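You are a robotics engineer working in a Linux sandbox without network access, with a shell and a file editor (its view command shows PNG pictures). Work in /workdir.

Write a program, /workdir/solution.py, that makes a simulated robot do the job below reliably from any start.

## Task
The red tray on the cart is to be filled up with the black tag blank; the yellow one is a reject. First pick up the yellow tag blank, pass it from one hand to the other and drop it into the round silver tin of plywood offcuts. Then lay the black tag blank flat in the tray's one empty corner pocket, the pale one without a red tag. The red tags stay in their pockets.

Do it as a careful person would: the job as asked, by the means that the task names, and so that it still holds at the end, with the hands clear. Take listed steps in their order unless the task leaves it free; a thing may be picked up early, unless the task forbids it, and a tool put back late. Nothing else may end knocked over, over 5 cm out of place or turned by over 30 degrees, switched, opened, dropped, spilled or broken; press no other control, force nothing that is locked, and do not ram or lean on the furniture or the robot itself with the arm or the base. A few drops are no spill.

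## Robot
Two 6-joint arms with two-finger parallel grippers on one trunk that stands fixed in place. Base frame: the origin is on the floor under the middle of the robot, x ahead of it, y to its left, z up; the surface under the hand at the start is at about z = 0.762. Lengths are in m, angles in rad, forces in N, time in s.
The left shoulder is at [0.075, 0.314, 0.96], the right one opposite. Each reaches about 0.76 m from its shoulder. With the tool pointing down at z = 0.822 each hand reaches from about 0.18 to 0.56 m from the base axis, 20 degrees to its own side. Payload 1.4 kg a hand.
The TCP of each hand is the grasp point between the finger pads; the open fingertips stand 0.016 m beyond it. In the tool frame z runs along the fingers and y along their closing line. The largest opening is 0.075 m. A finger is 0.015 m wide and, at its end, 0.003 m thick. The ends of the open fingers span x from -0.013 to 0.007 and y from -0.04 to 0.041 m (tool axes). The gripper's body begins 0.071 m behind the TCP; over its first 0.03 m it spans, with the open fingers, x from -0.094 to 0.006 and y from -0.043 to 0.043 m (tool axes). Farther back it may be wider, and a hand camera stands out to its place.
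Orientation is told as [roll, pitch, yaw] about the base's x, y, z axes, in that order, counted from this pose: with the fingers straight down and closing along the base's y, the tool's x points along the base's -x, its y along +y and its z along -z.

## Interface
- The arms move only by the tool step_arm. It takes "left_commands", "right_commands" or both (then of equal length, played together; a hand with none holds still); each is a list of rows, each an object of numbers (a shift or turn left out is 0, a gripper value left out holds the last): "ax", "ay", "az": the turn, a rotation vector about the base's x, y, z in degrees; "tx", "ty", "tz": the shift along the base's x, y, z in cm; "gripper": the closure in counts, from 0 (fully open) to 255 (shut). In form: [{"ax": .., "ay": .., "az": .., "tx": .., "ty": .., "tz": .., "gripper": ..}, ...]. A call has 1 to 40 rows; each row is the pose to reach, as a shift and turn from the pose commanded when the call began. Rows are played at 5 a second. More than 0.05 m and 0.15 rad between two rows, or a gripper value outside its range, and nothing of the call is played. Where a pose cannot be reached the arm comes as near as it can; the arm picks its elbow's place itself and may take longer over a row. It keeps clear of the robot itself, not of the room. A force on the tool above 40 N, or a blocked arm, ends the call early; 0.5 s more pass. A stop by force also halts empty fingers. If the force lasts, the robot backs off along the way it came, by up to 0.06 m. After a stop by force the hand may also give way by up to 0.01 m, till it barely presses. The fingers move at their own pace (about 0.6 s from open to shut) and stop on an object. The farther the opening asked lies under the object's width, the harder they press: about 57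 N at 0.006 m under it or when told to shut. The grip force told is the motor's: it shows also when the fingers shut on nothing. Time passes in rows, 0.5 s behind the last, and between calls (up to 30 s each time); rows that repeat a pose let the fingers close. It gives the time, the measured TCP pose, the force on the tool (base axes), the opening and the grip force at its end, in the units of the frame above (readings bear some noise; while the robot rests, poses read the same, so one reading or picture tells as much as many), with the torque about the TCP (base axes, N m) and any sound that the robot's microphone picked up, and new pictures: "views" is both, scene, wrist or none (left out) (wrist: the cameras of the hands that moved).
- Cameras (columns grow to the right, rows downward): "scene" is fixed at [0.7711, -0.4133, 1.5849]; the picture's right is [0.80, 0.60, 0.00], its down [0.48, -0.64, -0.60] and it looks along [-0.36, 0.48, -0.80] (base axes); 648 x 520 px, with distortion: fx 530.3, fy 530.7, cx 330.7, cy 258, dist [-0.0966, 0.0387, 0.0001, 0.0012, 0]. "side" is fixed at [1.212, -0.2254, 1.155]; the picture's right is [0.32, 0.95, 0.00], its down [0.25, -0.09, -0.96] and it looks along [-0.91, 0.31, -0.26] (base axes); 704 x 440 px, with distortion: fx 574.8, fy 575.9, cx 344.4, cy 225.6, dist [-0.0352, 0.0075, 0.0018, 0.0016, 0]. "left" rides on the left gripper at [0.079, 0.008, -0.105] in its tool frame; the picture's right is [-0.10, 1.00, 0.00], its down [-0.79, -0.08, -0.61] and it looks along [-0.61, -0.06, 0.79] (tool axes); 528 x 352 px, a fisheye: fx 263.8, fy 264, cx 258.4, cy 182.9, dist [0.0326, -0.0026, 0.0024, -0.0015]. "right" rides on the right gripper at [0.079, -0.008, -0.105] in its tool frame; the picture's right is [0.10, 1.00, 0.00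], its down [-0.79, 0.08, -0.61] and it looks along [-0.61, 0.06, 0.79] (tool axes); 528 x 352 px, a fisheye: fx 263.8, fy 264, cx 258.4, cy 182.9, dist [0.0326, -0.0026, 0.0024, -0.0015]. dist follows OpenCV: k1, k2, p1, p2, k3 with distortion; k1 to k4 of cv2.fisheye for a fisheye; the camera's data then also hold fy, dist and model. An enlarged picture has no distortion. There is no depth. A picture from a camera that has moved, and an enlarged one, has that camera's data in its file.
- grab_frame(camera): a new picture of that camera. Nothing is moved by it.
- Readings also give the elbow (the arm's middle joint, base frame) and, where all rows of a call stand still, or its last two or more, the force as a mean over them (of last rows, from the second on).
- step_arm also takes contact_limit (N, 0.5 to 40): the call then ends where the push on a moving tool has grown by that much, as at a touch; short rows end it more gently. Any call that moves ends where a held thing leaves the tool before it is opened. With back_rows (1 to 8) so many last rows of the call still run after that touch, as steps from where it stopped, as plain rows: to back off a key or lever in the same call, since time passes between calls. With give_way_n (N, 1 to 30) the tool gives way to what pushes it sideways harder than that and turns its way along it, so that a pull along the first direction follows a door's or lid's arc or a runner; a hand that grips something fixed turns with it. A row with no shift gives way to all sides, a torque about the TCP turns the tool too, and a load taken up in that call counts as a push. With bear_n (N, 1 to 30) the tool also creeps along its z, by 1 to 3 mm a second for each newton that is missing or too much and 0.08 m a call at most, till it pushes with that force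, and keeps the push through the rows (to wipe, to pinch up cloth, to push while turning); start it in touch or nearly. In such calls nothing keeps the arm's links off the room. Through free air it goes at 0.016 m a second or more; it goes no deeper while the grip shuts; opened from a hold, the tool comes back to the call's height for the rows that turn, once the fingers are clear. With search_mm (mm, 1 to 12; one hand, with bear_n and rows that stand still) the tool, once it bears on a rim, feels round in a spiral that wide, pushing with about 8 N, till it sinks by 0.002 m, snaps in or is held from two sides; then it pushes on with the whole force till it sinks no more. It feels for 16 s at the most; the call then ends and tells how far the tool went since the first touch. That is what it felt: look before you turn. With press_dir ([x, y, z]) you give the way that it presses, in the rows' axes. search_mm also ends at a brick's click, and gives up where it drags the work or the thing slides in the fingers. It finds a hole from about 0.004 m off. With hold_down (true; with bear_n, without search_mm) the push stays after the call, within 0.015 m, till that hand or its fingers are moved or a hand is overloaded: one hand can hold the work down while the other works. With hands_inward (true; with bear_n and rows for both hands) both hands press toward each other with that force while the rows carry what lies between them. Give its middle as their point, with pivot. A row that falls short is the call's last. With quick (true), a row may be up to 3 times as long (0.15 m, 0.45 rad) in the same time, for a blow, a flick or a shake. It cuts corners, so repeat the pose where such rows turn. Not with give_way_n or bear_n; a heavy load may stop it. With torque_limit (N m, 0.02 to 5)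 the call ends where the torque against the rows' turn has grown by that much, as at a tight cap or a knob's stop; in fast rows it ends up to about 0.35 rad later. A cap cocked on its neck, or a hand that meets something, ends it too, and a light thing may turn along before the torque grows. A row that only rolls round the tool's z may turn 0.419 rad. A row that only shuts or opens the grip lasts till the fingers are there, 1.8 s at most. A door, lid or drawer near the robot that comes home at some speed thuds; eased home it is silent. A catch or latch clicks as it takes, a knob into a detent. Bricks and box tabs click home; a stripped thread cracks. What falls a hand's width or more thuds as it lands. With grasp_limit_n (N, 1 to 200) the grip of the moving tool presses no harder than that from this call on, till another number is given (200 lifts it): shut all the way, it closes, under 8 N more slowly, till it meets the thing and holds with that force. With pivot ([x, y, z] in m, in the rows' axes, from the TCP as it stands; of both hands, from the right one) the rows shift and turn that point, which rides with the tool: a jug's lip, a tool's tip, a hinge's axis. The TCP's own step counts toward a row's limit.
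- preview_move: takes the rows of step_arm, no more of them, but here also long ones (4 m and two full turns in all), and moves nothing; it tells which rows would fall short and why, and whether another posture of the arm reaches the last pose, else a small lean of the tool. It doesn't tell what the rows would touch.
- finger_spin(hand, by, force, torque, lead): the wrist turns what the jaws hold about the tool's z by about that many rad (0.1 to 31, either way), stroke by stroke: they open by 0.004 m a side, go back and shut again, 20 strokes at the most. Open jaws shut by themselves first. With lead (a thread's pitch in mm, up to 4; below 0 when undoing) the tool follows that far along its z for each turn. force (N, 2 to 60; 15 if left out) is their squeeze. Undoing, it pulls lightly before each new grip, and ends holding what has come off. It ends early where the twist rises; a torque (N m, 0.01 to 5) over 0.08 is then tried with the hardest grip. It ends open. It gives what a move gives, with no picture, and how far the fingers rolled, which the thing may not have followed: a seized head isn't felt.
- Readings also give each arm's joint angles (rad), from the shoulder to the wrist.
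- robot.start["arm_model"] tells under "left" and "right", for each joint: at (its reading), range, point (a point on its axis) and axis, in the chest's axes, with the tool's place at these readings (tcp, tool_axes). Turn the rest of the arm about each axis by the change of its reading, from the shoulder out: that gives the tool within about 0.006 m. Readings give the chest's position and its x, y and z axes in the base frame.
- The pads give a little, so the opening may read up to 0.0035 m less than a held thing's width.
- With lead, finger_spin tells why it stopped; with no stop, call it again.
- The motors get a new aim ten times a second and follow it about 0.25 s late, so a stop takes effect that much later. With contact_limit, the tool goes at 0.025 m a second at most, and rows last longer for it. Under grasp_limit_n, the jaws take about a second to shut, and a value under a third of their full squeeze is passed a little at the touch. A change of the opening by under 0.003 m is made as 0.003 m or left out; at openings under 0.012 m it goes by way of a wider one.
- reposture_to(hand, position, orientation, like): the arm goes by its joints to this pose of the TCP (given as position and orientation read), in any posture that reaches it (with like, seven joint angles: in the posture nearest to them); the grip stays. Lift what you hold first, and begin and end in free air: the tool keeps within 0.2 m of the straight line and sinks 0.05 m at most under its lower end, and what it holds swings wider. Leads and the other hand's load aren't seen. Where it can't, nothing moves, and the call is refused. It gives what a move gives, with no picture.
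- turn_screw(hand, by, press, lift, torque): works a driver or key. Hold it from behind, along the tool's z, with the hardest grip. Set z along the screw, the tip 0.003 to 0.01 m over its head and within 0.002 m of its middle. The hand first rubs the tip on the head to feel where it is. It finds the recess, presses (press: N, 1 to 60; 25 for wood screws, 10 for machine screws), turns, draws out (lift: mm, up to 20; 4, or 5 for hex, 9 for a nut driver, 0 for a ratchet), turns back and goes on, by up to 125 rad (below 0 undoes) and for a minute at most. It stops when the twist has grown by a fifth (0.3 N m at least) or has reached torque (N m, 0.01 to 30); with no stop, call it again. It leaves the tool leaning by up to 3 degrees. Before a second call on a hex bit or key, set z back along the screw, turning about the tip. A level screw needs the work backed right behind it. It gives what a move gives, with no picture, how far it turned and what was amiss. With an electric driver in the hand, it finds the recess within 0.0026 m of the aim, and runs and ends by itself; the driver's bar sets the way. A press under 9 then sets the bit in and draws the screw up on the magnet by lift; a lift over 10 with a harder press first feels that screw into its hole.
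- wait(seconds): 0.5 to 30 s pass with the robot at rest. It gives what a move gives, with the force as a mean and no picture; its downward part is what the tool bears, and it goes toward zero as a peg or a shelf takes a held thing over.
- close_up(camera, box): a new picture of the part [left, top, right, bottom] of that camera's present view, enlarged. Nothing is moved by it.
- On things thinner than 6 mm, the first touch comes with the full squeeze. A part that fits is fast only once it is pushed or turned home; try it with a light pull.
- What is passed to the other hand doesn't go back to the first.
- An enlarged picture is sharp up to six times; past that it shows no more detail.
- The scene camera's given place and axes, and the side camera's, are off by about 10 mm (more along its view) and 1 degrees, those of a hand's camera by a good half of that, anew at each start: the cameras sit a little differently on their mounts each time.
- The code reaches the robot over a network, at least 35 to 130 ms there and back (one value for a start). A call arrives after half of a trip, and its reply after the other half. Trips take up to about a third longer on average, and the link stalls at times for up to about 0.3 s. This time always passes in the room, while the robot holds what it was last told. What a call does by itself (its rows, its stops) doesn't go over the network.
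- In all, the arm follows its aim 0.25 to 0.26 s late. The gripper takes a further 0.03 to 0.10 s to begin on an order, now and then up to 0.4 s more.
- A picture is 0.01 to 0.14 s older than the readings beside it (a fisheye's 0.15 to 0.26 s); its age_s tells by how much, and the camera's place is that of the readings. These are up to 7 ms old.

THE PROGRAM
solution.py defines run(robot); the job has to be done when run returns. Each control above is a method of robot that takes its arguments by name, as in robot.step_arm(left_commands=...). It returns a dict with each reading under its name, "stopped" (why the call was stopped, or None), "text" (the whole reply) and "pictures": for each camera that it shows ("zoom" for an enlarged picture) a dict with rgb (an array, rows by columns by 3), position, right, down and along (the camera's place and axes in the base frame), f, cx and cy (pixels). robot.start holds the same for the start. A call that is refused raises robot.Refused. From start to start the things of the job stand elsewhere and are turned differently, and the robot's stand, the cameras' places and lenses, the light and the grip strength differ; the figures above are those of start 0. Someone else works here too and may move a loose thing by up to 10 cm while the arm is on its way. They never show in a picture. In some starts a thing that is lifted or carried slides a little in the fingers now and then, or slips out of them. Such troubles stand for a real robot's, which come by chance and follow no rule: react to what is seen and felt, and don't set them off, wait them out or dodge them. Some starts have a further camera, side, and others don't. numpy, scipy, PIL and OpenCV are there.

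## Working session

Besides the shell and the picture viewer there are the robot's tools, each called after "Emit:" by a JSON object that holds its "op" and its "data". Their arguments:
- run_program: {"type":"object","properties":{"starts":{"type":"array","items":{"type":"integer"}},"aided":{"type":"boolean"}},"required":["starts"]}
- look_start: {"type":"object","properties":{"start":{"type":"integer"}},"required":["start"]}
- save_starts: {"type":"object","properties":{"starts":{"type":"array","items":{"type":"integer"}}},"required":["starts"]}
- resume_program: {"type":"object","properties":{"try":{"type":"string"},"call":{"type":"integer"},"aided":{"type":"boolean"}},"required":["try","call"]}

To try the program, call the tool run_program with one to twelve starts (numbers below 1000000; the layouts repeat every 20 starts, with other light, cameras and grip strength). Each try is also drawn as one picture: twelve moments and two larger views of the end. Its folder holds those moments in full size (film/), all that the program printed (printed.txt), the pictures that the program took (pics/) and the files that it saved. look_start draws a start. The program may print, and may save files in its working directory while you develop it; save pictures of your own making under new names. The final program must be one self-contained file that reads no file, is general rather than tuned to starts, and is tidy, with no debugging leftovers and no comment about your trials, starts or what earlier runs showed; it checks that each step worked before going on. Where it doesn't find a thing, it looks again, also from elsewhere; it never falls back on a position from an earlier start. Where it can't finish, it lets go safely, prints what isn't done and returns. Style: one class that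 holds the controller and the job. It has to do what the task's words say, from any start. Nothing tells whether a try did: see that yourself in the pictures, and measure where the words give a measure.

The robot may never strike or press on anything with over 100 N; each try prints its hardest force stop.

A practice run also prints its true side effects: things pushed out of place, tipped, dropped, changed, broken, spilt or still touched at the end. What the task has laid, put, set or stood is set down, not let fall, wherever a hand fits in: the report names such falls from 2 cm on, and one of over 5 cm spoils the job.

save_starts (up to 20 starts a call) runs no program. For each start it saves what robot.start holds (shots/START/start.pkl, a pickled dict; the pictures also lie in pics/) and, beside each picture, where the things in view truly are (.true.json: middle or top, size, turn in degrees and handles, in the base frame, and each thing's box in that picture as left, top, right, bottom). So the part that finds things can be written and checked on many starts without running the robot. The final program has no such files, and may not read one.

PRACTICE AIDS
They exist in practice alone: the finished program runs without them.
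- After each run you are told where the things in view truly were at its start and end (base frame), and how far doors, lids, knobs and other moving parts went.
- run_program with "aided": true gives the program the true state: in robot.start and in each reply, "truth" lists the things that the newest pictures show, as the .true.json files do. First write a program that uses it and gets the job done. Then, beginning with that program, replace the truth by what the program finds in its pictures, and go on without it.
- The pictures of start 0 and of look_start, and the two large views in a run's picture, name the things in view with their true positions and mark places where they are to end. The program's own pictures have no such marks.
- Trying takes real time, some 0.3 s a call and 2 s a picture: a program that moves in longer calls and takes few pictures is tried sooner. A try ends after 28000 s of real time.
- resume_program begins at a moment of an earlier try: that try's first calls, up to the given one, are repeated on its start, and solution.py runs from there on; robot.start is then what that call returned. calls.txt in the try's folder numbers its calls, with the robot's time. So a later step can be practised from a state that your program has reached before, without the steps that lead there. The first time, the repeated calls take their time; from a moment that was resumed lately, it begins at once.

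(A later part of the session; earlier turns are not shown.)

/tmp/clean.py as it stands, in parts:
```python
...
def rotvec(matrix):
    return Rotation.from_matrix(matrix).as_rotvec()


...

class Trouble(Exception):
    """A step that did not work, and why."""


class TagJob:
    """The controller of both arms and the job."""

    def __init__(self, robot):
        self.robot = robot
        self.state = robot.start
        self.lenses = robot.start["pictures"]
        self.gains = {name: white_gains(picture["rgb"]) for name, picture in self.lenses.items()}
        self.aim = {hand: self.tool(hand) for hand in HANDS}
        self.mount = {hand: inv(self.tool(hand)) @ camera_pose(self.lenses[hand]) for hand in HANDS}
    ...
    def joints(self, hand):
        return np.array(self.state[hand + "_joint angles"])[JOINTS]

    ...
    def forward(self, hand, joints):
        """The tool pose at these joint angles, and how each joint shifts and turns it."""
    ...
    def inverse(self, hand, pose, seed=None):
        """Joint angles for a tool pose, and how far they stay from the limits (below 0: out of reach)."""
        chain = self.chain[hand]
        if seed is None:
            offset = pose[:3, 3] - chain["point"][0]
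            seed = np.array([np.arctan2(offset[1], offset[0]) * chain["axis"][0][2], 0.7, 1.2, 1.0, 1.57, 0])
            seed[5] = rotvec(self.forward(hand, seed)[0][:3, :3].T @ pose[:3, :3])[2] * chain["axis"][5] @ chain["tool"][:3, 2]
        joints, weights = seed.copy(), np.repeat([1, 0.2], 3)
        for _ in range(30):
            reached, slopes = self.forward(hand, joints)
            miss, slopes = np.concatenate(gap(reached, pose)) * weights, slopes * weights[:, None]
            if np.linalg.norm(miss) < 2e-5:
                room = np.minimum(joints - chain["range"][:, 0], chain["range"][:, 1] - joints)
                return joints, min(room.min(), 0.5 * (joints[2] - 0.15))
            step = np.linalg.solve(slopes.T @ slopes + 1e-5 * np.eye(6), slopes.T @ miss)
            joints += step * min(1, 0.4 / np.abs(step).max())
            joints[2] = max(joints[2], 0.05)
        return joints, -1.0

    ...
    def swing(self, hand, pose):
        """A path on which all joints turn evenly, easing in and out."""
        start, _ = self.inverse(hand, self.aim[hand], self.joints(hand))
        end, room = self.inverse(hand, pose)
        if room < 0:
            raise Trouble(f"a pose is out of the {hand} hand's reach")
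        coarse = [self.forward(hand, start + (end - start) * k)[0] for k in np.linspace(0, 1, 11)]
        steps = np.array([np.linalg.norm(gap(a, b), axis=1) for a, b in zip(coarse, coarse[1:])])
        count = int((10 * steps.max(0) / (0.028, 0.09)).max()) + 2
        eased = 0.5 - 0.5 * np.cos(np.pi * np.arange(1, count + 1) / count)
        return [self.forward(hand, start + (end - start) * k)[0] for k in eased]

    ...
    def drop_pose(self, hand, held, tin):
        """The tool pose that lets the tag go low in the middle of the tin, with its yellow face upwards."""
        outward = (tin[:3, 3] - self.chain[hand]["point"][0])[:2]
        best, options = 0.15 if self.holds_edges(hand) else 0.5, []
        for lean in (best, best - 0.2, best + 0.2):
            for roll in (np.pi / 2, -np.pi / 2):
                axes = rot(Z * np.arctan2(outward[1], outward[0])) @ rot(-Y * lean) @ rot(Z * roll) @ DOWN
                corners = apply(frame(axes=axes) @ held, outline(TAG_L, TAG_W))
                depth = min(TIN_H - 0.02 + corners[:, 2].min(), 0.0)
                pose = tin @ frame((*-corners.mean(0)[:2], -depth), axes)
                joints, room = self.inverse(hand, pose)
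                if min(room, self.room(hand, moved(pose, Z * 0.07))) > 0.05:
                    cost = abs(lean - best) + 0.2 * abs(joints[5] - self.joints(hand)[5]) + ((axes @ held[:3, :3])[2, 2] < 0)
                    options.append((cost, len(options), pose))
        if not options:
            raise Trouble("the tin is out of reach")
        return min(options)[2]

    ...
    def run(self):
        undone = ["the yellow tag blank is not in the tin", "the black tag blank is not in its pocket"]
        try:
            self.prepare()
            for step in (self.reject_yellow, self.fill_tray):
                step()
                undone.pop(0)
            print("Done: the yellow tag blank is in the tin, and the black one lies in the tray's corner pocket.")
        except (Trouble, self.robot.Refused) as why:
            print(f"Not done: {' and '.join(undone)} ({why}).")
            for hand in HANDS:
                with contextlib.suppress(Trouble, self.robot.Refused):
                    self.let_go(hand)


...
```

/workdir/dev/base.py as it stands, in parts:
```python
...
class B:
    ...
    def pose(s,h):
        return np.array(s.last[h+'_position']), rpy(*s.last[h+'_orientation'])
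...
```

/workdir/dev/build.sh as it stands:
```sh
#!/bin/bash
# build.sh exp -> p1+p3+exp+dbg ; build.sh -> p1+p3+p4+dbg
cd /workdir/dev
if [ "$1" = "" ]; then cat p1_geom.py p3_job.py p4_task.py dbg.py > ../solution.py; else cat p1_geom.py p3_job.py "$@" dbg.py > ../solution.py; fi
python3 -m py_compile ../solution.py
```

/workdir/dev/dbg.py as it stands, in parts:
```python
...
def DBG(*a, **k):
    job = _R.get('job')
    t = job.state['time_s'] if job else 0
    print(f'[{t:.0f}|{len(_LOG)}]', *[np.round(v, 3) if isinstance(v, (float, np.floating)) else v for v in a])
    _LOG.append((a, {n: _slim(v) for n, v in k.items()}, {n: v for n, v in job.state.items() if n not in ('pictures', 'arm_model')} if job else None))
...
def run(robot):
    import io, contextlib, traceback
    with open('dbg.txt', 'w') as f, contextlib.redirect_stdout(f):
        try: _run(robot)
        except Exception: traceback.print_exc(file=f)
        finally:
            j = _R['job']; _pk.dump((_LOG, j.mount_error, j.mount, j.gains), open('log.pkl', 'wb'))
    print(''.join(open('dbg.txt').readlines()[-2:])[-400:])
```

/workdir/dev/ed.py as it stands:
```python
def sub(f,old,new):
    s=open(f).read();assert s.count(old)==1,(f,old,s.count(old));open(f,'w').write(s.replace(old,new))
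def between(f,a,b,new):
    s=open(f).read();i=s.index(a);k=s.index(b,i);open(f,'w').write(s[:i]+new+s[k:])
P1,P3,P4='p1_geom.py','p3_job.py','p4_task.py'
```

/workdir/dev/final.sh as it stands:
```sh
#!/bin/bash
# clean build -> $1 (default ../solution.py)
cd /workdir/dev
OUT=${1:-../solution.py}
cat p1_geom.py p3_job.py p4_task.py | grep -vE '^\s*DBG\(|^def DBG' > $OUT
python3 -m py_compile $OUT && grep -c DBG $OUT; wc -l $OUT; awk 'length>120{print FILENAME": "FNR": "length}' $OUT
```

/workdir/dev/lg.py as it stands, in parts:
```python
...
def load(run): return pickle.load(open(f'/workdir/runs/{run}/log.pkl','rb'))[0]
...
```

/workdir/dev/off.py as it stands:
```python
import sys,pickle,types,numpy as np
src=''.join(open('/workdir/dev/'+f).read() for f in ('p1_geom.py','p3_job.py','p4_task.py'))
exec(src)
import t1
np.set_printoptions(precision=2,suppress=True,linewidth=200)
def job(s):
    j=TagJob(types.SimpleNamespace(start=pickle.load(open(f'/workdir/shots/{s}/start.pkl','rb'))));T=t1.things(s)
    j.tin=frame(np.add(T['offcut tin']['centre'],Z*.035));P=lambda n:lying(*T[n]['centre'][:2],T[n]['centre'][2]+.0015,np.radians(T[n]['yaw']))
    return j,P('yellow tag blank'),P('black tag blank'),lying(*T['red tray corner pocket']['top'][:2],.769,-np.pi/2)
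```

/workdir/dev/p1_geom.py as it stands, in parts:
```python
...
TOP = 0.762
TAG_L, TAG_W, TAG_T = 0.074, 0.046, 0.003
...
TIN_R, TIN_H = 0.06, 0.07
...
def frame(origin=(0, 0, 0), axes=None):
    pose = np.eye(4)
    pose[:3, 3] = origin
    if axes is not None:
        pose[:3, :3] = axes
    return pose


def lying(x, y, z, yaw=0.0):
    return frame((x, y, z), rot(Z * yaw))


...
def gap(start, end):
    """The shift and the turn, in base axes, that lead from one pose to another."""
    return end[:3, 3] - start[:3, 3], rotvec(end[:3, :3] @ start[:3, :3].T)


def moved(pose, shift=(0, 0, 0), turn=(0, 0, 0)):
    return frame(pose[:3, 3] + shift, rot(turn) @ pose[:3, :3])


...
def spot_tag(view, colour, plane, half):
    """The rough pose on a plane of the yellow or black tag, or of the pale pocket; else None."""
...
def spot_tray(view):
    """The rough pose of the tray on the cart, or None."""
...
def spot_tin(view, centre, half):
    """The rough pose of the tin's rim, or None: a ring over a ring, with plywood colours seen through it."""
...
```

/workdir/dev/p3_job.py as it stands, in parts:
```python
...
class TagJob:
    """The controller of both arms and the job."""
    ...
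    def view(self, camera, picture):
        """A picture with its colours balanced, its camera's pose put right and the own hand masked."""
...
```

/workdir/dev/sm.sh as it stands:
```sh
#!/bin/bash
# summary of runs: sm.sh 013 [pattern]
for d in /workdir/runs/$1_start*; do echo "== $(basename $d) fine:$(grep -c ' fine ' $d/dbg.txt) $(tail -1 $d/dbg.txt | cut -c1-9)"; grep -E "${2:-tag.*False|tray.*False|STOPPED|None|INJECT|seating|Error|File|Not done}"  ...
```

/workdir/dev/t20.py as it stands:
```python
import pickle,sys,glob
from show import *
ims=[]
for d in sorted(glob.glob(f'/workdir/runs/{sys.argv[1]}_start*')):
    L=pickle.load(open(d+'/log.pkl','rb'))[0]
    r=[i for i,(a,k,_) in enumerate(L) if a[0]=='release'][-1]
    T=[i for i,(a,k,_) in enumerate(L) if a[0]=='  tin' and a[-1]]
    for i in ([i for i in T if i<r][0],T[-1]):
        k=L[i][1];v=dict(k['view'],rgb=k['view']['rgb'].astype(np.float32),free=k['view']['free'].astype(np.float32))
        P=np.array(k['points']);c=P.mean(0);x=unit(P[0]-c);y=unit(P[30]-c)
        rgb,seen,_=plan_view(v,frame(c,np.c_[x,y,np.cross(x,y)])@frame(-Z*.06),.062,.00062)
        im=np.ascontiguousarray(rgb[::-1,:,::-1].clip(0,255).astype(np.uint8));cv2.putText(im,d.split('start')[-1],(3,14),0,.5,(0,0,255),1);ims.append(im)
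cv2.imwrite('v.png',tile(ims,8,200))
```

View /workdir/dev/v.png

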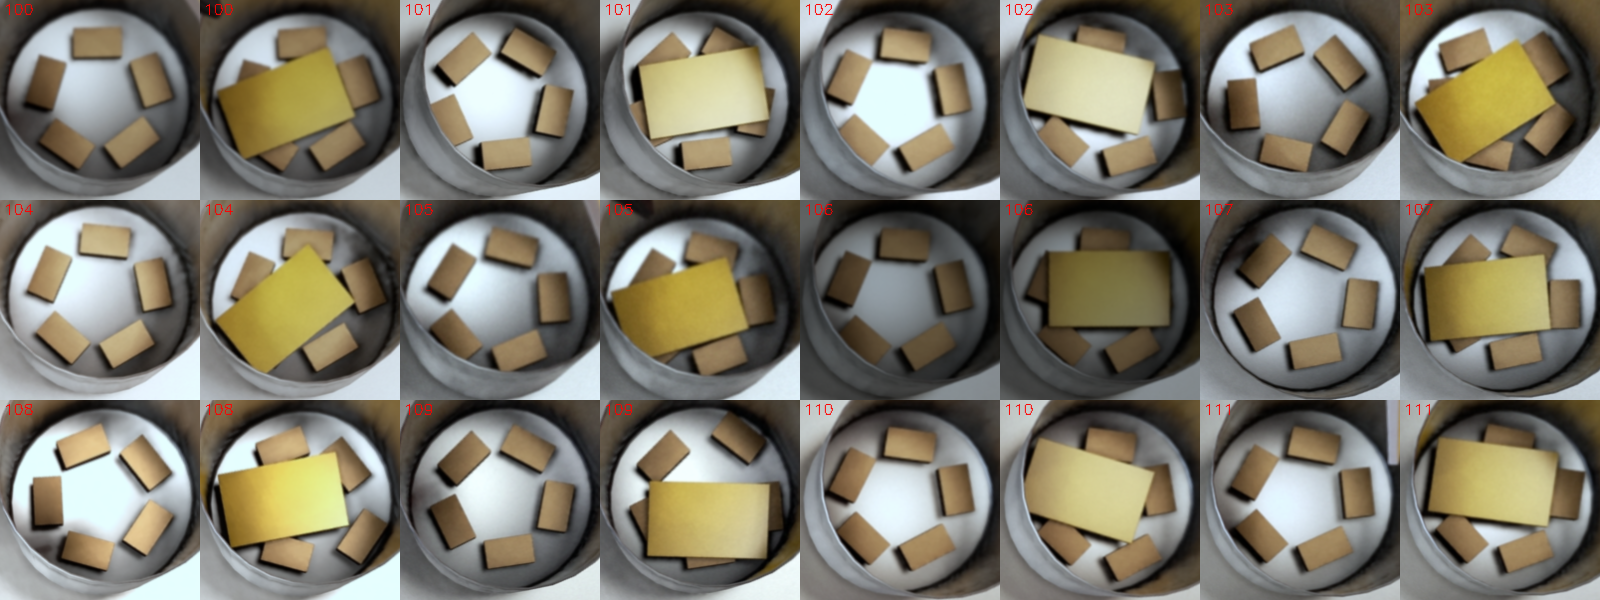

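Emit:
{"op": "run_program", "data": {"starts": [112,113,114,115,116,117,118,119,142,145]}}

```text
start 112: the program ran to its end; ended at 173 s after 159 calls; force stops 0; side effects: none; picture: runs/022_start112/film.png
truly, at the start (base frame, m): yellow tag blank middle [0.459, 0.36, 0.764], turned 27.0 degrees; offcut tin middle [0.396, -0.435, 0.797], turned 19.0 degrees; black tag blank middle [0.45, -0.029, 0.771], turned -90.0 degrees; red tray corner pocket top [0.426, -0.153, 0.766], turned -90.0 degrees; red tag blank middle [0.426, -0.07, 0.768], turned -90.0 degrees; red tag blank middle [0.481, -0.153, 0.768], turned -90.0 degrees; red tag blank middle [0.481, -0.07, 0.768], turned -90.0 degrees; red tag blank middle [0.427, 0.012, 0.768], turned -90.0 degrees; red tag blank middle [0.482, 0.012, 0.768], turned -90.0 degrees; plywood offcut middle [0.363, -0.425, 0.769], turned -107.0 degrees; red tag blank middle [0.558, -0.153, 0.768], turned -90.0 degrees; red tray middle [0.52, -0.029, 0.765], turned -90.0 degrees; red tag blank middle [0.558, -0.07, 0.768], turned -90.0 degrees; plywood offcut middle [0.428, -0.424, 0.769], turned 109.0 degrees; red tag blank middle [0.427, 0.095, 0.768], turned -90.0 degrees; plywood offcut middle [0.377, -0.463, 0.769], turned -35.0 degrees
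truly, at the end (base frame, m): yellow tag blank middle [0.408, -0.436, 0.774], turned -22.0 degrees; offcut tin middle [0.396, -0.435, 0.797], turned 19.0 degrees; black tag blank middle [0.427, -0.154, 0.768], turned -90.0 degrees; red tray corner pocket top [0.427, -0.153, 0.766], turned -90.0 degrees; plywood offcut middle [0.363, -0.425, 0.769], turned -107.0 degrees; plywood offcut middle [0.377, -0.463, 0.769], turned -35.0 degrees; plywood offcut middle [0.395, -0.401, 0.769], turned -179.0 degrees; plywood offcut middle [0.417, -0.462, 0.769], turned 38.0 degrees
[166|109] seating [0.44 0.3  0.01] 1.035 [ 0.12  0.28 -0.11 -0.27]
Done: the yellow tag blank is in the tin, and the black one lies in the tray's corner pocket.

start 113: the program ran to its end; ended at 176 s after 168 calls; force stops 0; side effects: none; picture: runs/022_start113/film.png
truly, at the start (base frame, m): yellow tag blank middle [0.502, 0.6, 0.764], turned 15.0 degrees; offcut tin middle [0.404, -0.079, 0.797], turned -2.0 degrees; black tag blank middle [0.45, 0.249, 0.771], turned -90.0 degrees; red tray corner pocket top [0.426, 0.125, 0.766], turned -90.0 degrees; plywood offcut middle [0.377, -0.058, 0.769], turned -128.0 degrees; plywood offcut middle [0.416, -0.047, 0.769], turned 160.0 degrees; red tag blank middle [0.427, 0.373, 0.768], turned -90.0 degrees; stop box plug middle [0.284, -0.035, 0.592], turned -90.0 degrees; red tag blank middle [0.481, 0.373, 0.768], turned -90.0 degrees; red tag blank middle [0.426, 0.29, 0.768], turned -90.0 degrees
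truly, at the end (base frame, m): yellow tag blank middle [0.411, -0.069, 0.774], turned 31.0 degrees; offcut tin middle [0.404, -0.079, 0.797], turned -2.0 degrees; black tag blank middle [0.426, 0.126, 0.768], turned -90.0 degrees; red tray corner pocket top [0.427, 0.125, 0.766], turned -90.0 degrees; red tag blank middle [0.427, 0.373, 0.768], turned -90.0 degrees; red tag blank middle [0.482, 0.373, 0.768], turned -90.0 degrees; red tag blank middle [0.426, 0.291, 0.768], turned -90.0 degrees; red tag blank middle [0.481, 0.291, 0.768], turned -91.0 degrees
[169|119] seating [ 0.1   0.12 -0.44] 1.351 [-0.39 -1.06 -0.49  0.18]
Done: the yellow tag blank is in the tin, and the black one lies in the tray's corner pocket.

start 114: the program ran to its end; ended at 173 s after 160 calls; force stops 0; side effects: none; picture: runs/022_start114/film.png
truly, at the start (base frame, m): yellow tag blank middle [0.333, 0.329, 0.764], turned -70.0 degrees; offcut tin middle [0.494, -0.133, 0.797], turned -157.0 degrees; black tag blank middle [0.45, 0.168, 0.771], turned -90.0 degrees; red tray corner pocket top [0.426, 0.044, 0.766], turned -90.0 degrees; plywood offcut middle [0.497, -0.167, 0.769], turned 5.0 degrees; plywood offcut middle [0.463, -0.146, 0.769], turned -67.0 degrees; plywood offcut middle [0.527, -0.141, 0.769], turned 77.0 degrees; plywood offcut middle [0.472, -0.107, 0.769], turned -139.0 degrees; plywood offcut middle [0.512, -0.104, 0.769], turned 149.0 degrees; red tag blank middle [0.427, 0.292, 0.768], turned -90.0 degrees; red tag blank middle [0.426, 0.209, 0.768], turned -90.0 degrees; red tag blank middle [0.427, 0.127, 0.768], turned -90.0 degrees; red tag blank middle [0.481, 0.292, 0.768], turned -90.0 degrees; red tag blank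 middle [0.482, 0.209, 0.768], turned -90.0 degrees; red tag blank middle [0.481, 0.127, 0.768], turned -90.0 degrees; red tray middle [0.52, 0.168, 0.765], turned -90.0 degrees
truly, at the end (base frame, m): yellow tag blank middle [0.502, -0.124, 0.774], turned 27.0 degrees; offcut tin middle [0.494, -0.133, 0.797], turned -157.0 degrees; black tag blank middle [0.426, 0.044, 0.768], turned -90.0 degrees; red tray corner pocket top [0.426, 0.044, 0.766], turned -90.0 degrees; red tag blank middle [0.427, 0.292, 0.768], turned -90.0 degrees; red tag blank middle [0.482, 0.292, 0.768], turned -90.0 degrees
[165|116] seating [-0.45  0.45  0.  ] 1.001 [ 1.54 -1.69 -1.53  1.7 ]
Done: the yellow tag blank is in the tin, and the black one lies in the tray's corner pocket.

start 115: the program ran to its end; ended at 186 s after 162 calls; force stops 0; side effects: none; picture: runs/022_start115/film.png
truly, at the start (base frame, m): yellow tag blank middle [0.461, 0.387, 0.764], turned -118.0 degrees; offcut tin middle [0.481, -0.221, 0.797], turned -148.0 degrees; black tag blank middle [0.409, 0.1, 0.771], turned -90.0 degrees; red tray corner pocket top [0.385, -0.024, 0.766], turned -90.0 degrees; red tag blank middle [0.386, 0.059, 0.768], turned -90.0 degrees; red tag blank middle [0.44, -0.024, 0.768], turned -90.0 degrees; red tag blank middle [0.441, 0.059, 0.768], turned -90.0 degrees; plywood offcut middle [0.455, -0.199, 0.769], turned -130.0 degrees; red tag blank middle [0.386, 0.141, 0.768], turned -90.0 degrees; plywood offcut middle [0.452, -0.239, 0.769], turned -58.0 degrees; red tag blank middle [0.517, -0.024, 0.768], turned -90.0 degrees; plywood offcut middle [0.493, -0.189, 0.769], turned 158.0 degrees; red tag blank middle [0.441,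 0.141, 0.768], turned -90.0 degrees; red tray middle [0.479, 0.1, 0.765], turned -90.0 degrees; red tag blank middle [0.518, 0.059, 0.768], turned -90.0 degrees; plywood offcut middle [0.489, -0.254, 0.769], turned 14.0 degrees
truly, at the end (base frame, m): yellow tag blank middle [0.491, -0.217, 0.774], turned -168.0 degrees; offcut tin middle [0.481, -0.221, 0.797], turned -148.0 degrees; black tag blank middle [0.385, -0.024, 0.768], turned -90.0 degrees; red tray corner pocket top [0.385, -0.024, 0.766], turned -90.0 degrees; red tag blank middle [0.386, 0.224, 0.768], turned -90.0 degrees; red tag blank middle [0.441, 0.224, 0.768], turned -90.0 degrees
[177|117] seating [-0.38  0.48 -0.17] 0.943 [-0.17 -0.48 -0.17  0.14]
Done: the yellow tag blank is in the tin, and the black one lies in the tray's corner pocket.

start 116: the program ran to its end; ended at 200 s after 199 calls; force stops 0; side effects: none; picture: runs/022_start116/film.png
truly, at the start (base frame, m): yellow tag blank middle [0.478, 0.25, 0.764], turned 47.0 degrees; offcut tin middle [0.561, -0.309, 0.797], turned 155.0 degrees; black tag blank middle [0.45, -0.045, 0.771], turned -90.0 degrees; red tray corner pocket top [0.426, -0.169, 0.766], turned -90.0 degrees; red tag blank middle [0.426, -0.086, 0.768], turned -90.0 degrees; red tag blank middle [0.481, -0.169, 0.768], turned -90.0 degrees; red tag blank middle [0.481, -0.086, 0.768], turned -90.0 degrees; red tag blank middle [0.426, -0.004, 0.768], turned -90.0 degrees; red tag blank middle [0.481, -0.004, 0.768], turned -90.0 degrees; red tag blank middle [0.427, 0.079, 0.768], turned -90.0 degrees; red tray middle [0.52, -0.045, 0.765], turned -90.0 degrees; red tag blank middle [0.558, -0.169, 0.768], turned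 -90.0 degrees; plywood offcut middle [0.53, -0.295, 0.769], turned -115.0 degrees; red tag blank middle [0.558, -0.086, 0.768], turned -90.0 degrees; red tag blank middle [0.482, 0.079, 0.768], turned -90.0 degrees; plywood offcut middle [0.565, -0.275, 0.769], turned 173.0 degrees
truly, at the end (base frame, m): yellow tag blank middle [0.572, -0.305, 0.774], turned 2.0 degrees; offcut tin middle [0.561, -0.309, 0.797], turned 155.0 degrees; black tag blank middle [0.426, -0.168, 0.768], turned -90.0 degrees; red tray corner pocket top [0.427, -0.169, 0.766], turned -90.0 degrees
[192|159] seating [-1.3  -0.29 -0.14] 0.042 [ 0.29  0.   -0.56 -0.28]
Done: the yellow tag blank is in the tin, and the black one lies in the tray's corner pocket.

start 117: the program ran to its end; ended at 196 s after 177 calls; force stops 0; side effects: none; picture: runs/022_start117/film.png
truly, at the start (base frame, m): yellow tag blank middle [0.528, 0.517, 0.764], turned -115.0 degrees; offcut tin middle [0.427, -0.136, 0.797], turned 159.0 degrees; black tag blank middle [0.5, 0.284, 0.771], turned -90.0 degrees; red tray corner pocket top [0.476, 0.16, 0.766], turned -90.0 degrees; plywood offcut middle [0.406, -0.163, 0.769], turned -39.0 degrees; plywood offcut middle [0.395, -0.124, 0.769], turned -111.0 degrees; plywood offcut middle [0.46, -0.127, 0.769], turned 105.0 degrees; plywood offcut middle [0.429, -0.102, 0.769], turned 177.0 degrees; red tag blank middle [0.477, 0.408, 0.768], turned -90.0 degrees; stop box plug middle [0.334, -0.035, 0.592], turned -90.0 degrees; red tag blank middle [0.476, 0.325, 0.768], turned -90.0 degrees; red tag blank middle [0.531, 0.408, 0.768], turned -90.0 degrees
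truly, at the end (base frame, m): yellow tag blank middle [0.436, -0.129, 0.774], turned -154.0 degrees; offcut tin middle [0.427, -0.136, 0.797], turned 159.0 degrees; black tag blank middle [0.477, 0.16, 0.768], turned -90.0 degrees; red tray corner pocket top [0.477, 0.16, 0.766], turned -90.0 degrees; red tag blank middle [0.477, 0.408, 0.768], turned -90.0 degrees; red tag blank middle [0.478, 0.326, 0.768], turned -90.0 degrees; red tag blank middle [0.532, 0.408, 0.768], turned -90.0 degrees
[188|127] seating [-0.27 -0.2  -0.19] 1.181 [-0.35  0.05 -0.03 -0.43]
Done: the yellow tag blank is in the tin, and the black one lies in the tray's corner pocket.

start 118: the program ran to its end; ended at 170 s after 150 calls; force stops 0; side effects: none; picture: runs/022_start118/film.png
truly, at the start (base frame, m): yellow tag blank middle [0.363, 0.437, 0.764], turned 176.0 degrees; offcut tin middle [0.459, -0.121, 0.797], turned 20.0 degrees; black tag blank middle [0.4, 0.215, 0.771], turned -90.0 degrees; red tray corner pocket top [0.376, 0.091, 0.766], turned -90.0 degrees; plywood offcut middle [0.44, -0.149, 0.769], turned -34.0 degrees; plywood offcut middle [0.48, -0.148, 0.769], turned 38.0 degrees; plywood offcut middle [0.426, -0.112, 0.769], turned -106.0 degrees; plywood offcut middle [0.491, -0.109, 0.769], turned 110.0 degrees; plywood offcut middle [0.458, -0.087, 0.769], turned -178.0 degrees; red tag blank middle [0.376, 0.256, 0.768], turned -90.0 degrees; red tag blank middle [0.377, 0.339, 0.768], turned -90.0 degrees; red tag blank middle [0.377, 0.174, 0.768], turned -90.0 degrees; red tag blank middle [0.432, 0.256, 0.768], turned -90.0 degrees; red tag blank middle [0.431, 0.339, 0.768], turned -90.0 degrees; red tag blank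 middle [0.431, 0.174, 0.768], turned -90.0 degrees; red tray middle [0.47, 0.215, 0.765], turned -90.0 degrees
truly, at the end (base frame, m): yellow tag blank middle [0.463, -0.115, 0.774], turned -154.0 degrees; offcut tin middle [0.459, -0.121, 0.797], turned 20.0 degrees; black tag blank middle [0.376, 0.091, 0.768], turned -90.0 degrees; red tray corner pocket top [0.377, 0.091, 0.766], turned -90.0 degrees; red tag blank middle [0.377, 0.339, 0.768], turned -90.0 degrees; red tag blank middle [0.432, 0.339, 0.768], turned -90.0 degrees; red tag blank middle [0.378, 0.257, 0.768], turned -90.0 degrees; red tag blank middle [0.43, 0.257, 0.768], turned -90.0 degrees; red tag blank middle [0.509, 0.339, 0.768], turned -90.0 degrees
[163|106] seating [-0.92  0.33 -0.09] 0.472 [-0.13 -1.8  -0.05  1.63]
Done: the yellow tag blank is in the tin, and the black one lies in the tray's corner pocket.

start 119: the program ran to its end; ended at 273 s after 242 calls; force stops 0; side effects: none; picture: runs/022_start119/film.png
truly, at the start (base frame, m): yellow tag blank middle [0.55, 0.246, 0.764], turned 139.0 degrees; offcut tin middle [0.484, -0.294, 0.797], turned 86.0 degrees; black tag blank middle [0.55, -0.015, 0.771], turned -90.0 degrees; red tray corner pocket top [0.526, -0.139, 0.766], turned -90.0 degrees; plywood offcut middle [0.452, -0.281, 0.769], turned -112.0 degrees; plywood offcut middle [0.462, -0.32, 0.769], turned -40.0 degrees; red tag blank middle [0.526, -0.056, 0.768], turned -90.0 degrees; plywood offcut middle [0.502, -0.323, 0.769], turned 32.0 degrees; red tag blank middle [0.581, -0.139, 0.768], turned -90.0 degrees; red tag blank middle [0.527, 0.026, 0.768], turned -90.0 degrees; red tag blank middle [0.581, -0.056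, 0.768], turned -90.0 degrees; red tag blank middle [0.582, 0.026, 0.768], turned -90.0 degrees; red tag blank middle [0.527, 0.109, 0.768], turned -90.0 degrees; red tray middle [0.62, -0.015, 0.765], turned -90.0 degrees
truly, at the end (base frame, m): yellow tag blank middle [0.494, -0.287, 0.774], turned -179.0 degrees; offcut tin middle [0.484, -0.294, 0.797], turned 86.0 degrees; black tag blank middle [0.527, -0.138, 0.768], turned -90.0 degrees; red tray corner pocket top [0.526, -0.139, 0.766], turned -90.0 degrees; plywood offcut middle [0.462, -0.32, 0.769], turned -40.0 degrees; plywood offcut middle [0.452, -0.281, 0.769], turned -112.0 degrees; plywood offcut middle [0.502, -0.323, 0.769], turned 32.0 degrees
[265|185] seating [ 0.03 -0.78 -0.57] 0.593 [-0.35 -1.07 -0.78 -0.06]
Done: the yellow tag blank is in the tin, and the black one lies in the tray's corner pocket.

start 142: the program ran to its end; ended at 183 s after 148 calls; force stops 0; side effects: none; picture: runs/022_start142/film.png
truly, at the start (base frame, m): yellow tag blank middle [0.279, 0.326, 0.764], turned 104.0 degrees; offcut tin middle [0.454, -0.374, 0.797], turned 9.0 degrees; black tag blank middle [0.4, -0.026, 0.771], turned -90.0 degrees; red tray corner pocket top [0.376, -0.15, 0.766], turned -90.0 degrees; red tag blank middle [0.376, -0.067, 0.768], turned -90.0 degrees; red tag blank middle [0.431, -0.15, 0.768], turned -90.0 degrees; red tag blank middle [0.431, -0.067, 0.768], turned -90.0 degrees; red tag blank middle [0.377, 0.015, 0.768], turned -90.0 degrees; red tag blank middle [0.432, 0.015, 0.768], turned -90.0 degrees; red tray middle [0.47, -0.026, 0.765], turned -90.0 degrees; red tag blank middle [0.377, 0.098, 0.768], turned -90.0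 degrees; red tag blank middle [0.508, -0.15, 0.768], turned -90.0 degrees; red tag blank middle [0.508, -0.067, 0.768], turned -90.0 degrees; red tag blank middle [0.432, 0.098, 0.768], turned -90.0 degrees; plywood offcut middle [0.459, -0.34, 0.769], turned 171.0 degrees; red tag blank middle [0.509, 0.015, 0.768], turned -90.0 degrees
truly, at the end (base frame, m): yellow tag blank middle [0.464, -0.371, 0.774], turned 169.0 degrees; offcut tin middle [0.454, -0.374, 0.797], turned 9.0 degrees; black tag blank middle [0.377, -0.15, 0.768], turned -90.0 degrees; red tray corner pocket top [0.376, -0.15, 0.766], turned -90.0 degrees
[176|107] seating [-0.02  0.09 -0.25] 1.216 [ 0.25 -0.25 -0.74 -0.25]
Done: the yellow tag blank is in the tin, and the black one lies in the tray's corner pocket.

start 145: the program ran to its end; ended at 177 s after 172 calls; force stops 0; side effects: none; picture: runs/022_start145/film.png
truly, at the start (base frame, m): yellow tag blank middle [0.405, 0.453, 0.764], turned 163.0 degrees; offcut tin middle [0.445, -0.211, 0.797], turned 5.0 degrees; black tag blank middle [0.436, 0.05, 0.771], turned -90.0 degrees; red tray corner pocket top [0.412, -0.074, 0.766], turned -90.0 degrees; red tag blank middle [0.413, 0.174, 0.768], turned -90.0 degrees; red tag blank middle [0.413, 0.091, 0.768], turned -90.0 degrees; red tag blank middle [0.413, 0.009, 0.768], turned -90.0 degrees; red tag blank middle [0.468, 0.174, 0.768], turned -90.0 degrees; red tag blank middle [0.468, 0.091, 0.768], turned -90.0 degrees; plywood offcut middle [0.416, -0.194, 0.769], turned -121.0 degrees; red tag blank middle [0.467, -0.074, 0.768], turned -90.0 degrees; plywood offcut middle [0.453, -0.178, 0.769], turned 167.0 degrees; red tag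 blank middle [0.468, 0.009, 0.768], turned -90.0 degrees; plywood offcut middle [0.419, -0.233, 0.769], turned -49.0 degrees; red tray middle [0.506, 0.05, 0.765], turned -90.0 degrees; red tag blank middle [0.545, 0.174, 0.768], turned -90.0 degrees
truly, at the end (base frame, m): yellow tag blank middle [0.455, -0.206, 0.774], turned -165.0 degrees; offcut tin middle [0.445, -0.211, 0.797], turned 5.0 degrees; black tag blank middle [0.413, -0.074, 0.768], turned -90.0 degrees; red tray corner pocket top [0.412, -0.074, 0.766], turned -90.0 degrees; plywood offcut middle [0.419, -0.233, 0.769], turned -49.0 degrees
[169|125] seating [-0.38  0.5  -0.27] 0.933 [-0.05 -0.4  -0.49 -0.14]
Done: the yellow tag blank is in the tin, and the black one lies in the tray's corner pocket.
```

```bash
cd /workdir/dev; python3 t20.py 022; ./sm.sh 022 "tag.*False|tray.*False|STOPPED|None|Error|Not done" 6
```

```text
== 022_start112 fine:15 Done: the
== 022_start113 fine:29 Done: the
== 022_start114 fine:27 Done: the
== 022_start115 fine:23 Done: the
== 022_start116 fine:57 Done: the
== 022_start117 fine:21 Done: the
== 022_start118 fine:10 Done: the
[37|11] tag yellow 236 [0, 0, 0, 0] False 
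[37|13] tag yellow 164 [0, 63, 45, 56] False [163, 164, 162]
== 022_start119 fine:46 Done: the
[162|83] STOPPED stopped in row 4 (right hand): the force on the tool changed by as much as was asked; the commanded pose now lies
== 022_start142 fine:16 Done: the
[4|1] tin sighting None
== 022_start145 fine:26 Done: the
```

View /workdir/dev/v.png

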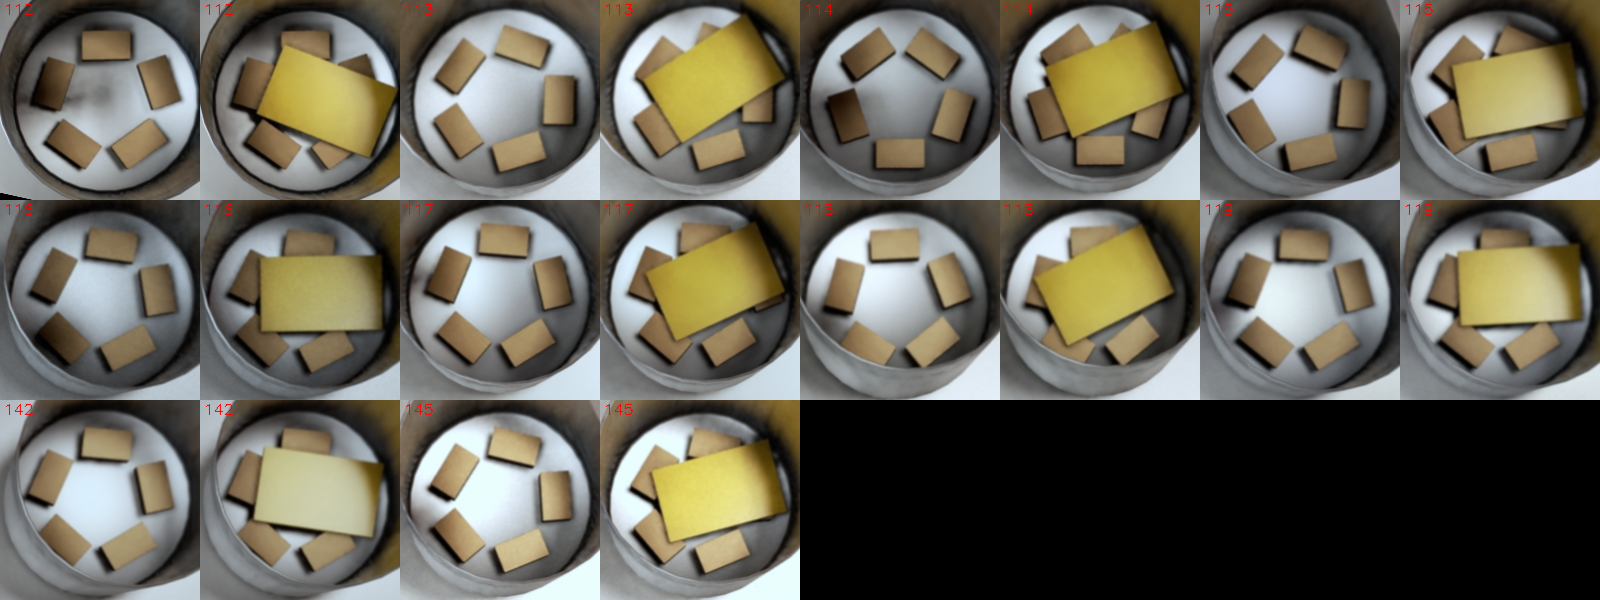

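Emit:
{"op": "save_starts", "data": {"starts": [200,201,202,203,204,205,206,207,208,209,210,211,212,213,214,215,216,217,218,219]}}

```text
shots/200: start.pkl, pics/000_scene.true.json, pics/000_right.true.json, pics/000_left.true.json, pics/000_side.true.json
shots/201: start.pkl, pics/000_scene.true.json, pics/000_right.true.json, pics/000_left.true.json, pics/000_side.true.json
shots/202: start.pkl, pics/000_scene.true.json, pics/000_right.true.json, pics/000_left.true.json, pics/000_side.true.json
shots/203: start.pkl, pics/000_scene.true.json, pics/000_right.true.json, pics/000_left.true.json, pics/000_side.true.json
shots/204: start.pkl, pics/000_scene.true.json, pics/000_right.true.json, pics/000_left.true.json, pics/000_side.true.json
shots/205: start.pkl, pics/000_scene.true.json, pics/000_right.true.json, pics/000_left.true.json, pics/000_side.true.json
shots/206: start.pkl, pics/000_scene.true.json, pics/000_right.true.json, pics/000_left.true.json, pics/000_side.true.json
shots/207: start.pkl, pics/000_scene.true.json, pics/000_right.true.json, pics/000_left.true.json, pics/000_side.true.json
shots/208: start.pkl, pics/000_scene.true.json, pics/000_right.true.json, pics/000_left.true.json, pics/000_side.true.json
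shots/209: start.pkl, pics/000_scene.true.json, pics/000_right.true.json, pics/000_left.true.json, pics/000_side.true.json
shots/210: start.pkl, pics/000_scene.true.json, pics/000_right.true.json, pics/000_left.true.json, pics/000_side.true.json
shots/211: start.pkl, pics/000_scene.true.json, pics/000_right.true.json, pics/000_left.true.json, pics/000_side.true.json
shots/212: start.pkl, pics/000_scene.true.json, pics/000_right.true.json, pics/000_left.true.json, pics/000_side.true.json
shots/213: start.pkl, pics/000_scene.true.json, pics/000_right.true.json, pics/000_left.true.json, pics/000_side.true.json
shots/214: start.pkl, pics/000_scene.true.json, pics/000_right.true.json, pics/000_left.true.json, pics/000_side.true.json
shots/215: start.pkl, pics/000_scene.true.json, pics/000_right.true.json, pics/000_left.true.json, pics/000_side.true.json
shots/216: start.pkl, pics/000_scene.true.json, pics/000_right.true.json, pics/000_left.true.json, pics/000_side.true.json
shots/217: start.pkl, pics/000_scene.true.json, pics/000_right.true.json, pics/000_left.true.json, pics/000_side.true.json
shots/218: start.pkl, pics/000_scene.true.json, pics/000_right.true.json, pics/000_left.true.json, pics/000_side.true.json
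shots/219: start.pkl, pics/000_scene.true.json, pics/000_right.true.json, pics/000_left.true.json, pics/000_side.true.json
```

```bash
cd /workdir/dev; cat > t21.py <<'E'
from off import *
import sys,multiprocessing as mp
cv2.setNumThreads(1)
def one(s):
    j=TagJob(types.SimpleNamespace(start=pickle.load(open(f'/workdir/shots/{s}/start.pkl','rb'))));_,y,b,p=job(s%20);tin=_.tin
    line=f'{s}';bad=False;tray0=None
    for cam in ('scene','side'):
        if cam not in j.lenses: continue
        v=j.view(cam,j.lenses[cam]);tray=spot_tray(v)
        def e(pose,true):
            nonlocal bad
            if pose is None: return '-'
            d=np.linalg.norm(gap(pose,true)[0][:2])*1000;bad|=d>(45 if cam=='scene' else 90);return '%.0f'%d
        tray0=tray if tray0 is None else tray0
        line+=f' | {cam} tray '+e(tray,moved(b,X*.07))+' tin '+e(spot_tin(v,(0.47,0,TOP+TIN_H),(0.25,0.7)),tin)+' y '+e(spot_tag(v,'yellow',lying(.47,0,TOP+TAG_T),(.3,.8)),y)
        if tray is not None: line+=' b '+e(spot_tag(v,'black',tray@frame(Z*TAG_T),(.3,.26)),b)
        if tray0 is not None: line+=' p '+e(spot_tag(v,'pale',tray0,(.24,.2)),p)
    return line+' BAD'*int(bad)
if __name__=='__main__':
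    with mp.Pool(4) as P:
        for l in P.map(one,range(int(sys.argv[1]),int(sys.argv[2]))):
            if 'BAD' in l or '-' in l.split('| side')[0]: print(l)
E
time python3 t21.py 200 220
```

```text
207 | scene tray 35 tin 61 y 28 b 37 p 41 | side tray 4 tin 11 y 7 b 3 p 6 BAD
208 | scene tray 43 tin 35 y 79 b 54 p 51 | side tray 11 tin 18 y 25 b 16 p 19 BAD
217 | scene tray 18 tin 52 y 18 b 26 p 33 | side tray 15 tin 21 y 19 b 20 p 19 BAD
real	1m16.582s
user	2m27.705s
sys	0m2.309s
```

```bash
cd /workdir/dev; cat > e7.py <<'E'
from ed import *
sub(P3,'''class Trouble(Exception):
    """A step that did not work, and why."""


''','')
sub(P3,'''    """The controller of both arms and the job."""''','''    """The controller of both arms and the job. A step that cannot be done raises RuntimeError."""''')
sub(P4,"except (Trouble, self.robot.Refused) as why:","except Exception as why:        # whatever the cause, the hands let go safely")
sub(P4,"contextlib.suppress(Trouble, self.robot.Refused)","contextlib.suppress(RuntimeError, self.robot.Refused)")
for f in (P3,P4):
    s=open(f).read().replace("raise Trouble(","raise RuntimeError(");open(f,'w').write(s)
sub(P3,'''            seed[5] = rotvec(self.forward(hand, seed)[0][:3, :3].T @ pose[:3, :3])[2] * chain["axis"][5] @ chain["tool"][:3, 2]
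''','''            roll = rotvec(self.forward(hand, seed)[0][:3, :3].T @ pose[:3, :3])[2]
            seed[5] = roll * chain["axis"][5] @ chain["tool"][:3, 2]
''')
sub(P4,'''                    cost = abs(lean - best) + 0.2 * abs(joints[5] - self.joints(hand)[5]) + ((axes @ held[:3, :3])[2, 2] < 0)
''','''                    face_down = (axes @ held[:3, :3])[2, 2] < 0
                    cost = abs(lean - best) + 0.2 * abs(joints[5] - self.joints(hand)[5]) + face_down
''')
sub('dbg.py',"except Exception: traceback.print_exc(file=f)","except BaseException: traceback.print_exc(file=f)")
sub(P4,'''            print(f"Not done:''','''            DBG(__import__("traceback").format_exc())
            print(f"Not done:''')
E
python3 e7.py; ./final.sh /tmp/clean.py; grep -c Trouble /tmp/clean.py; ./build.sh
```

```text
0
1234 /tmp/clean.py
0
```

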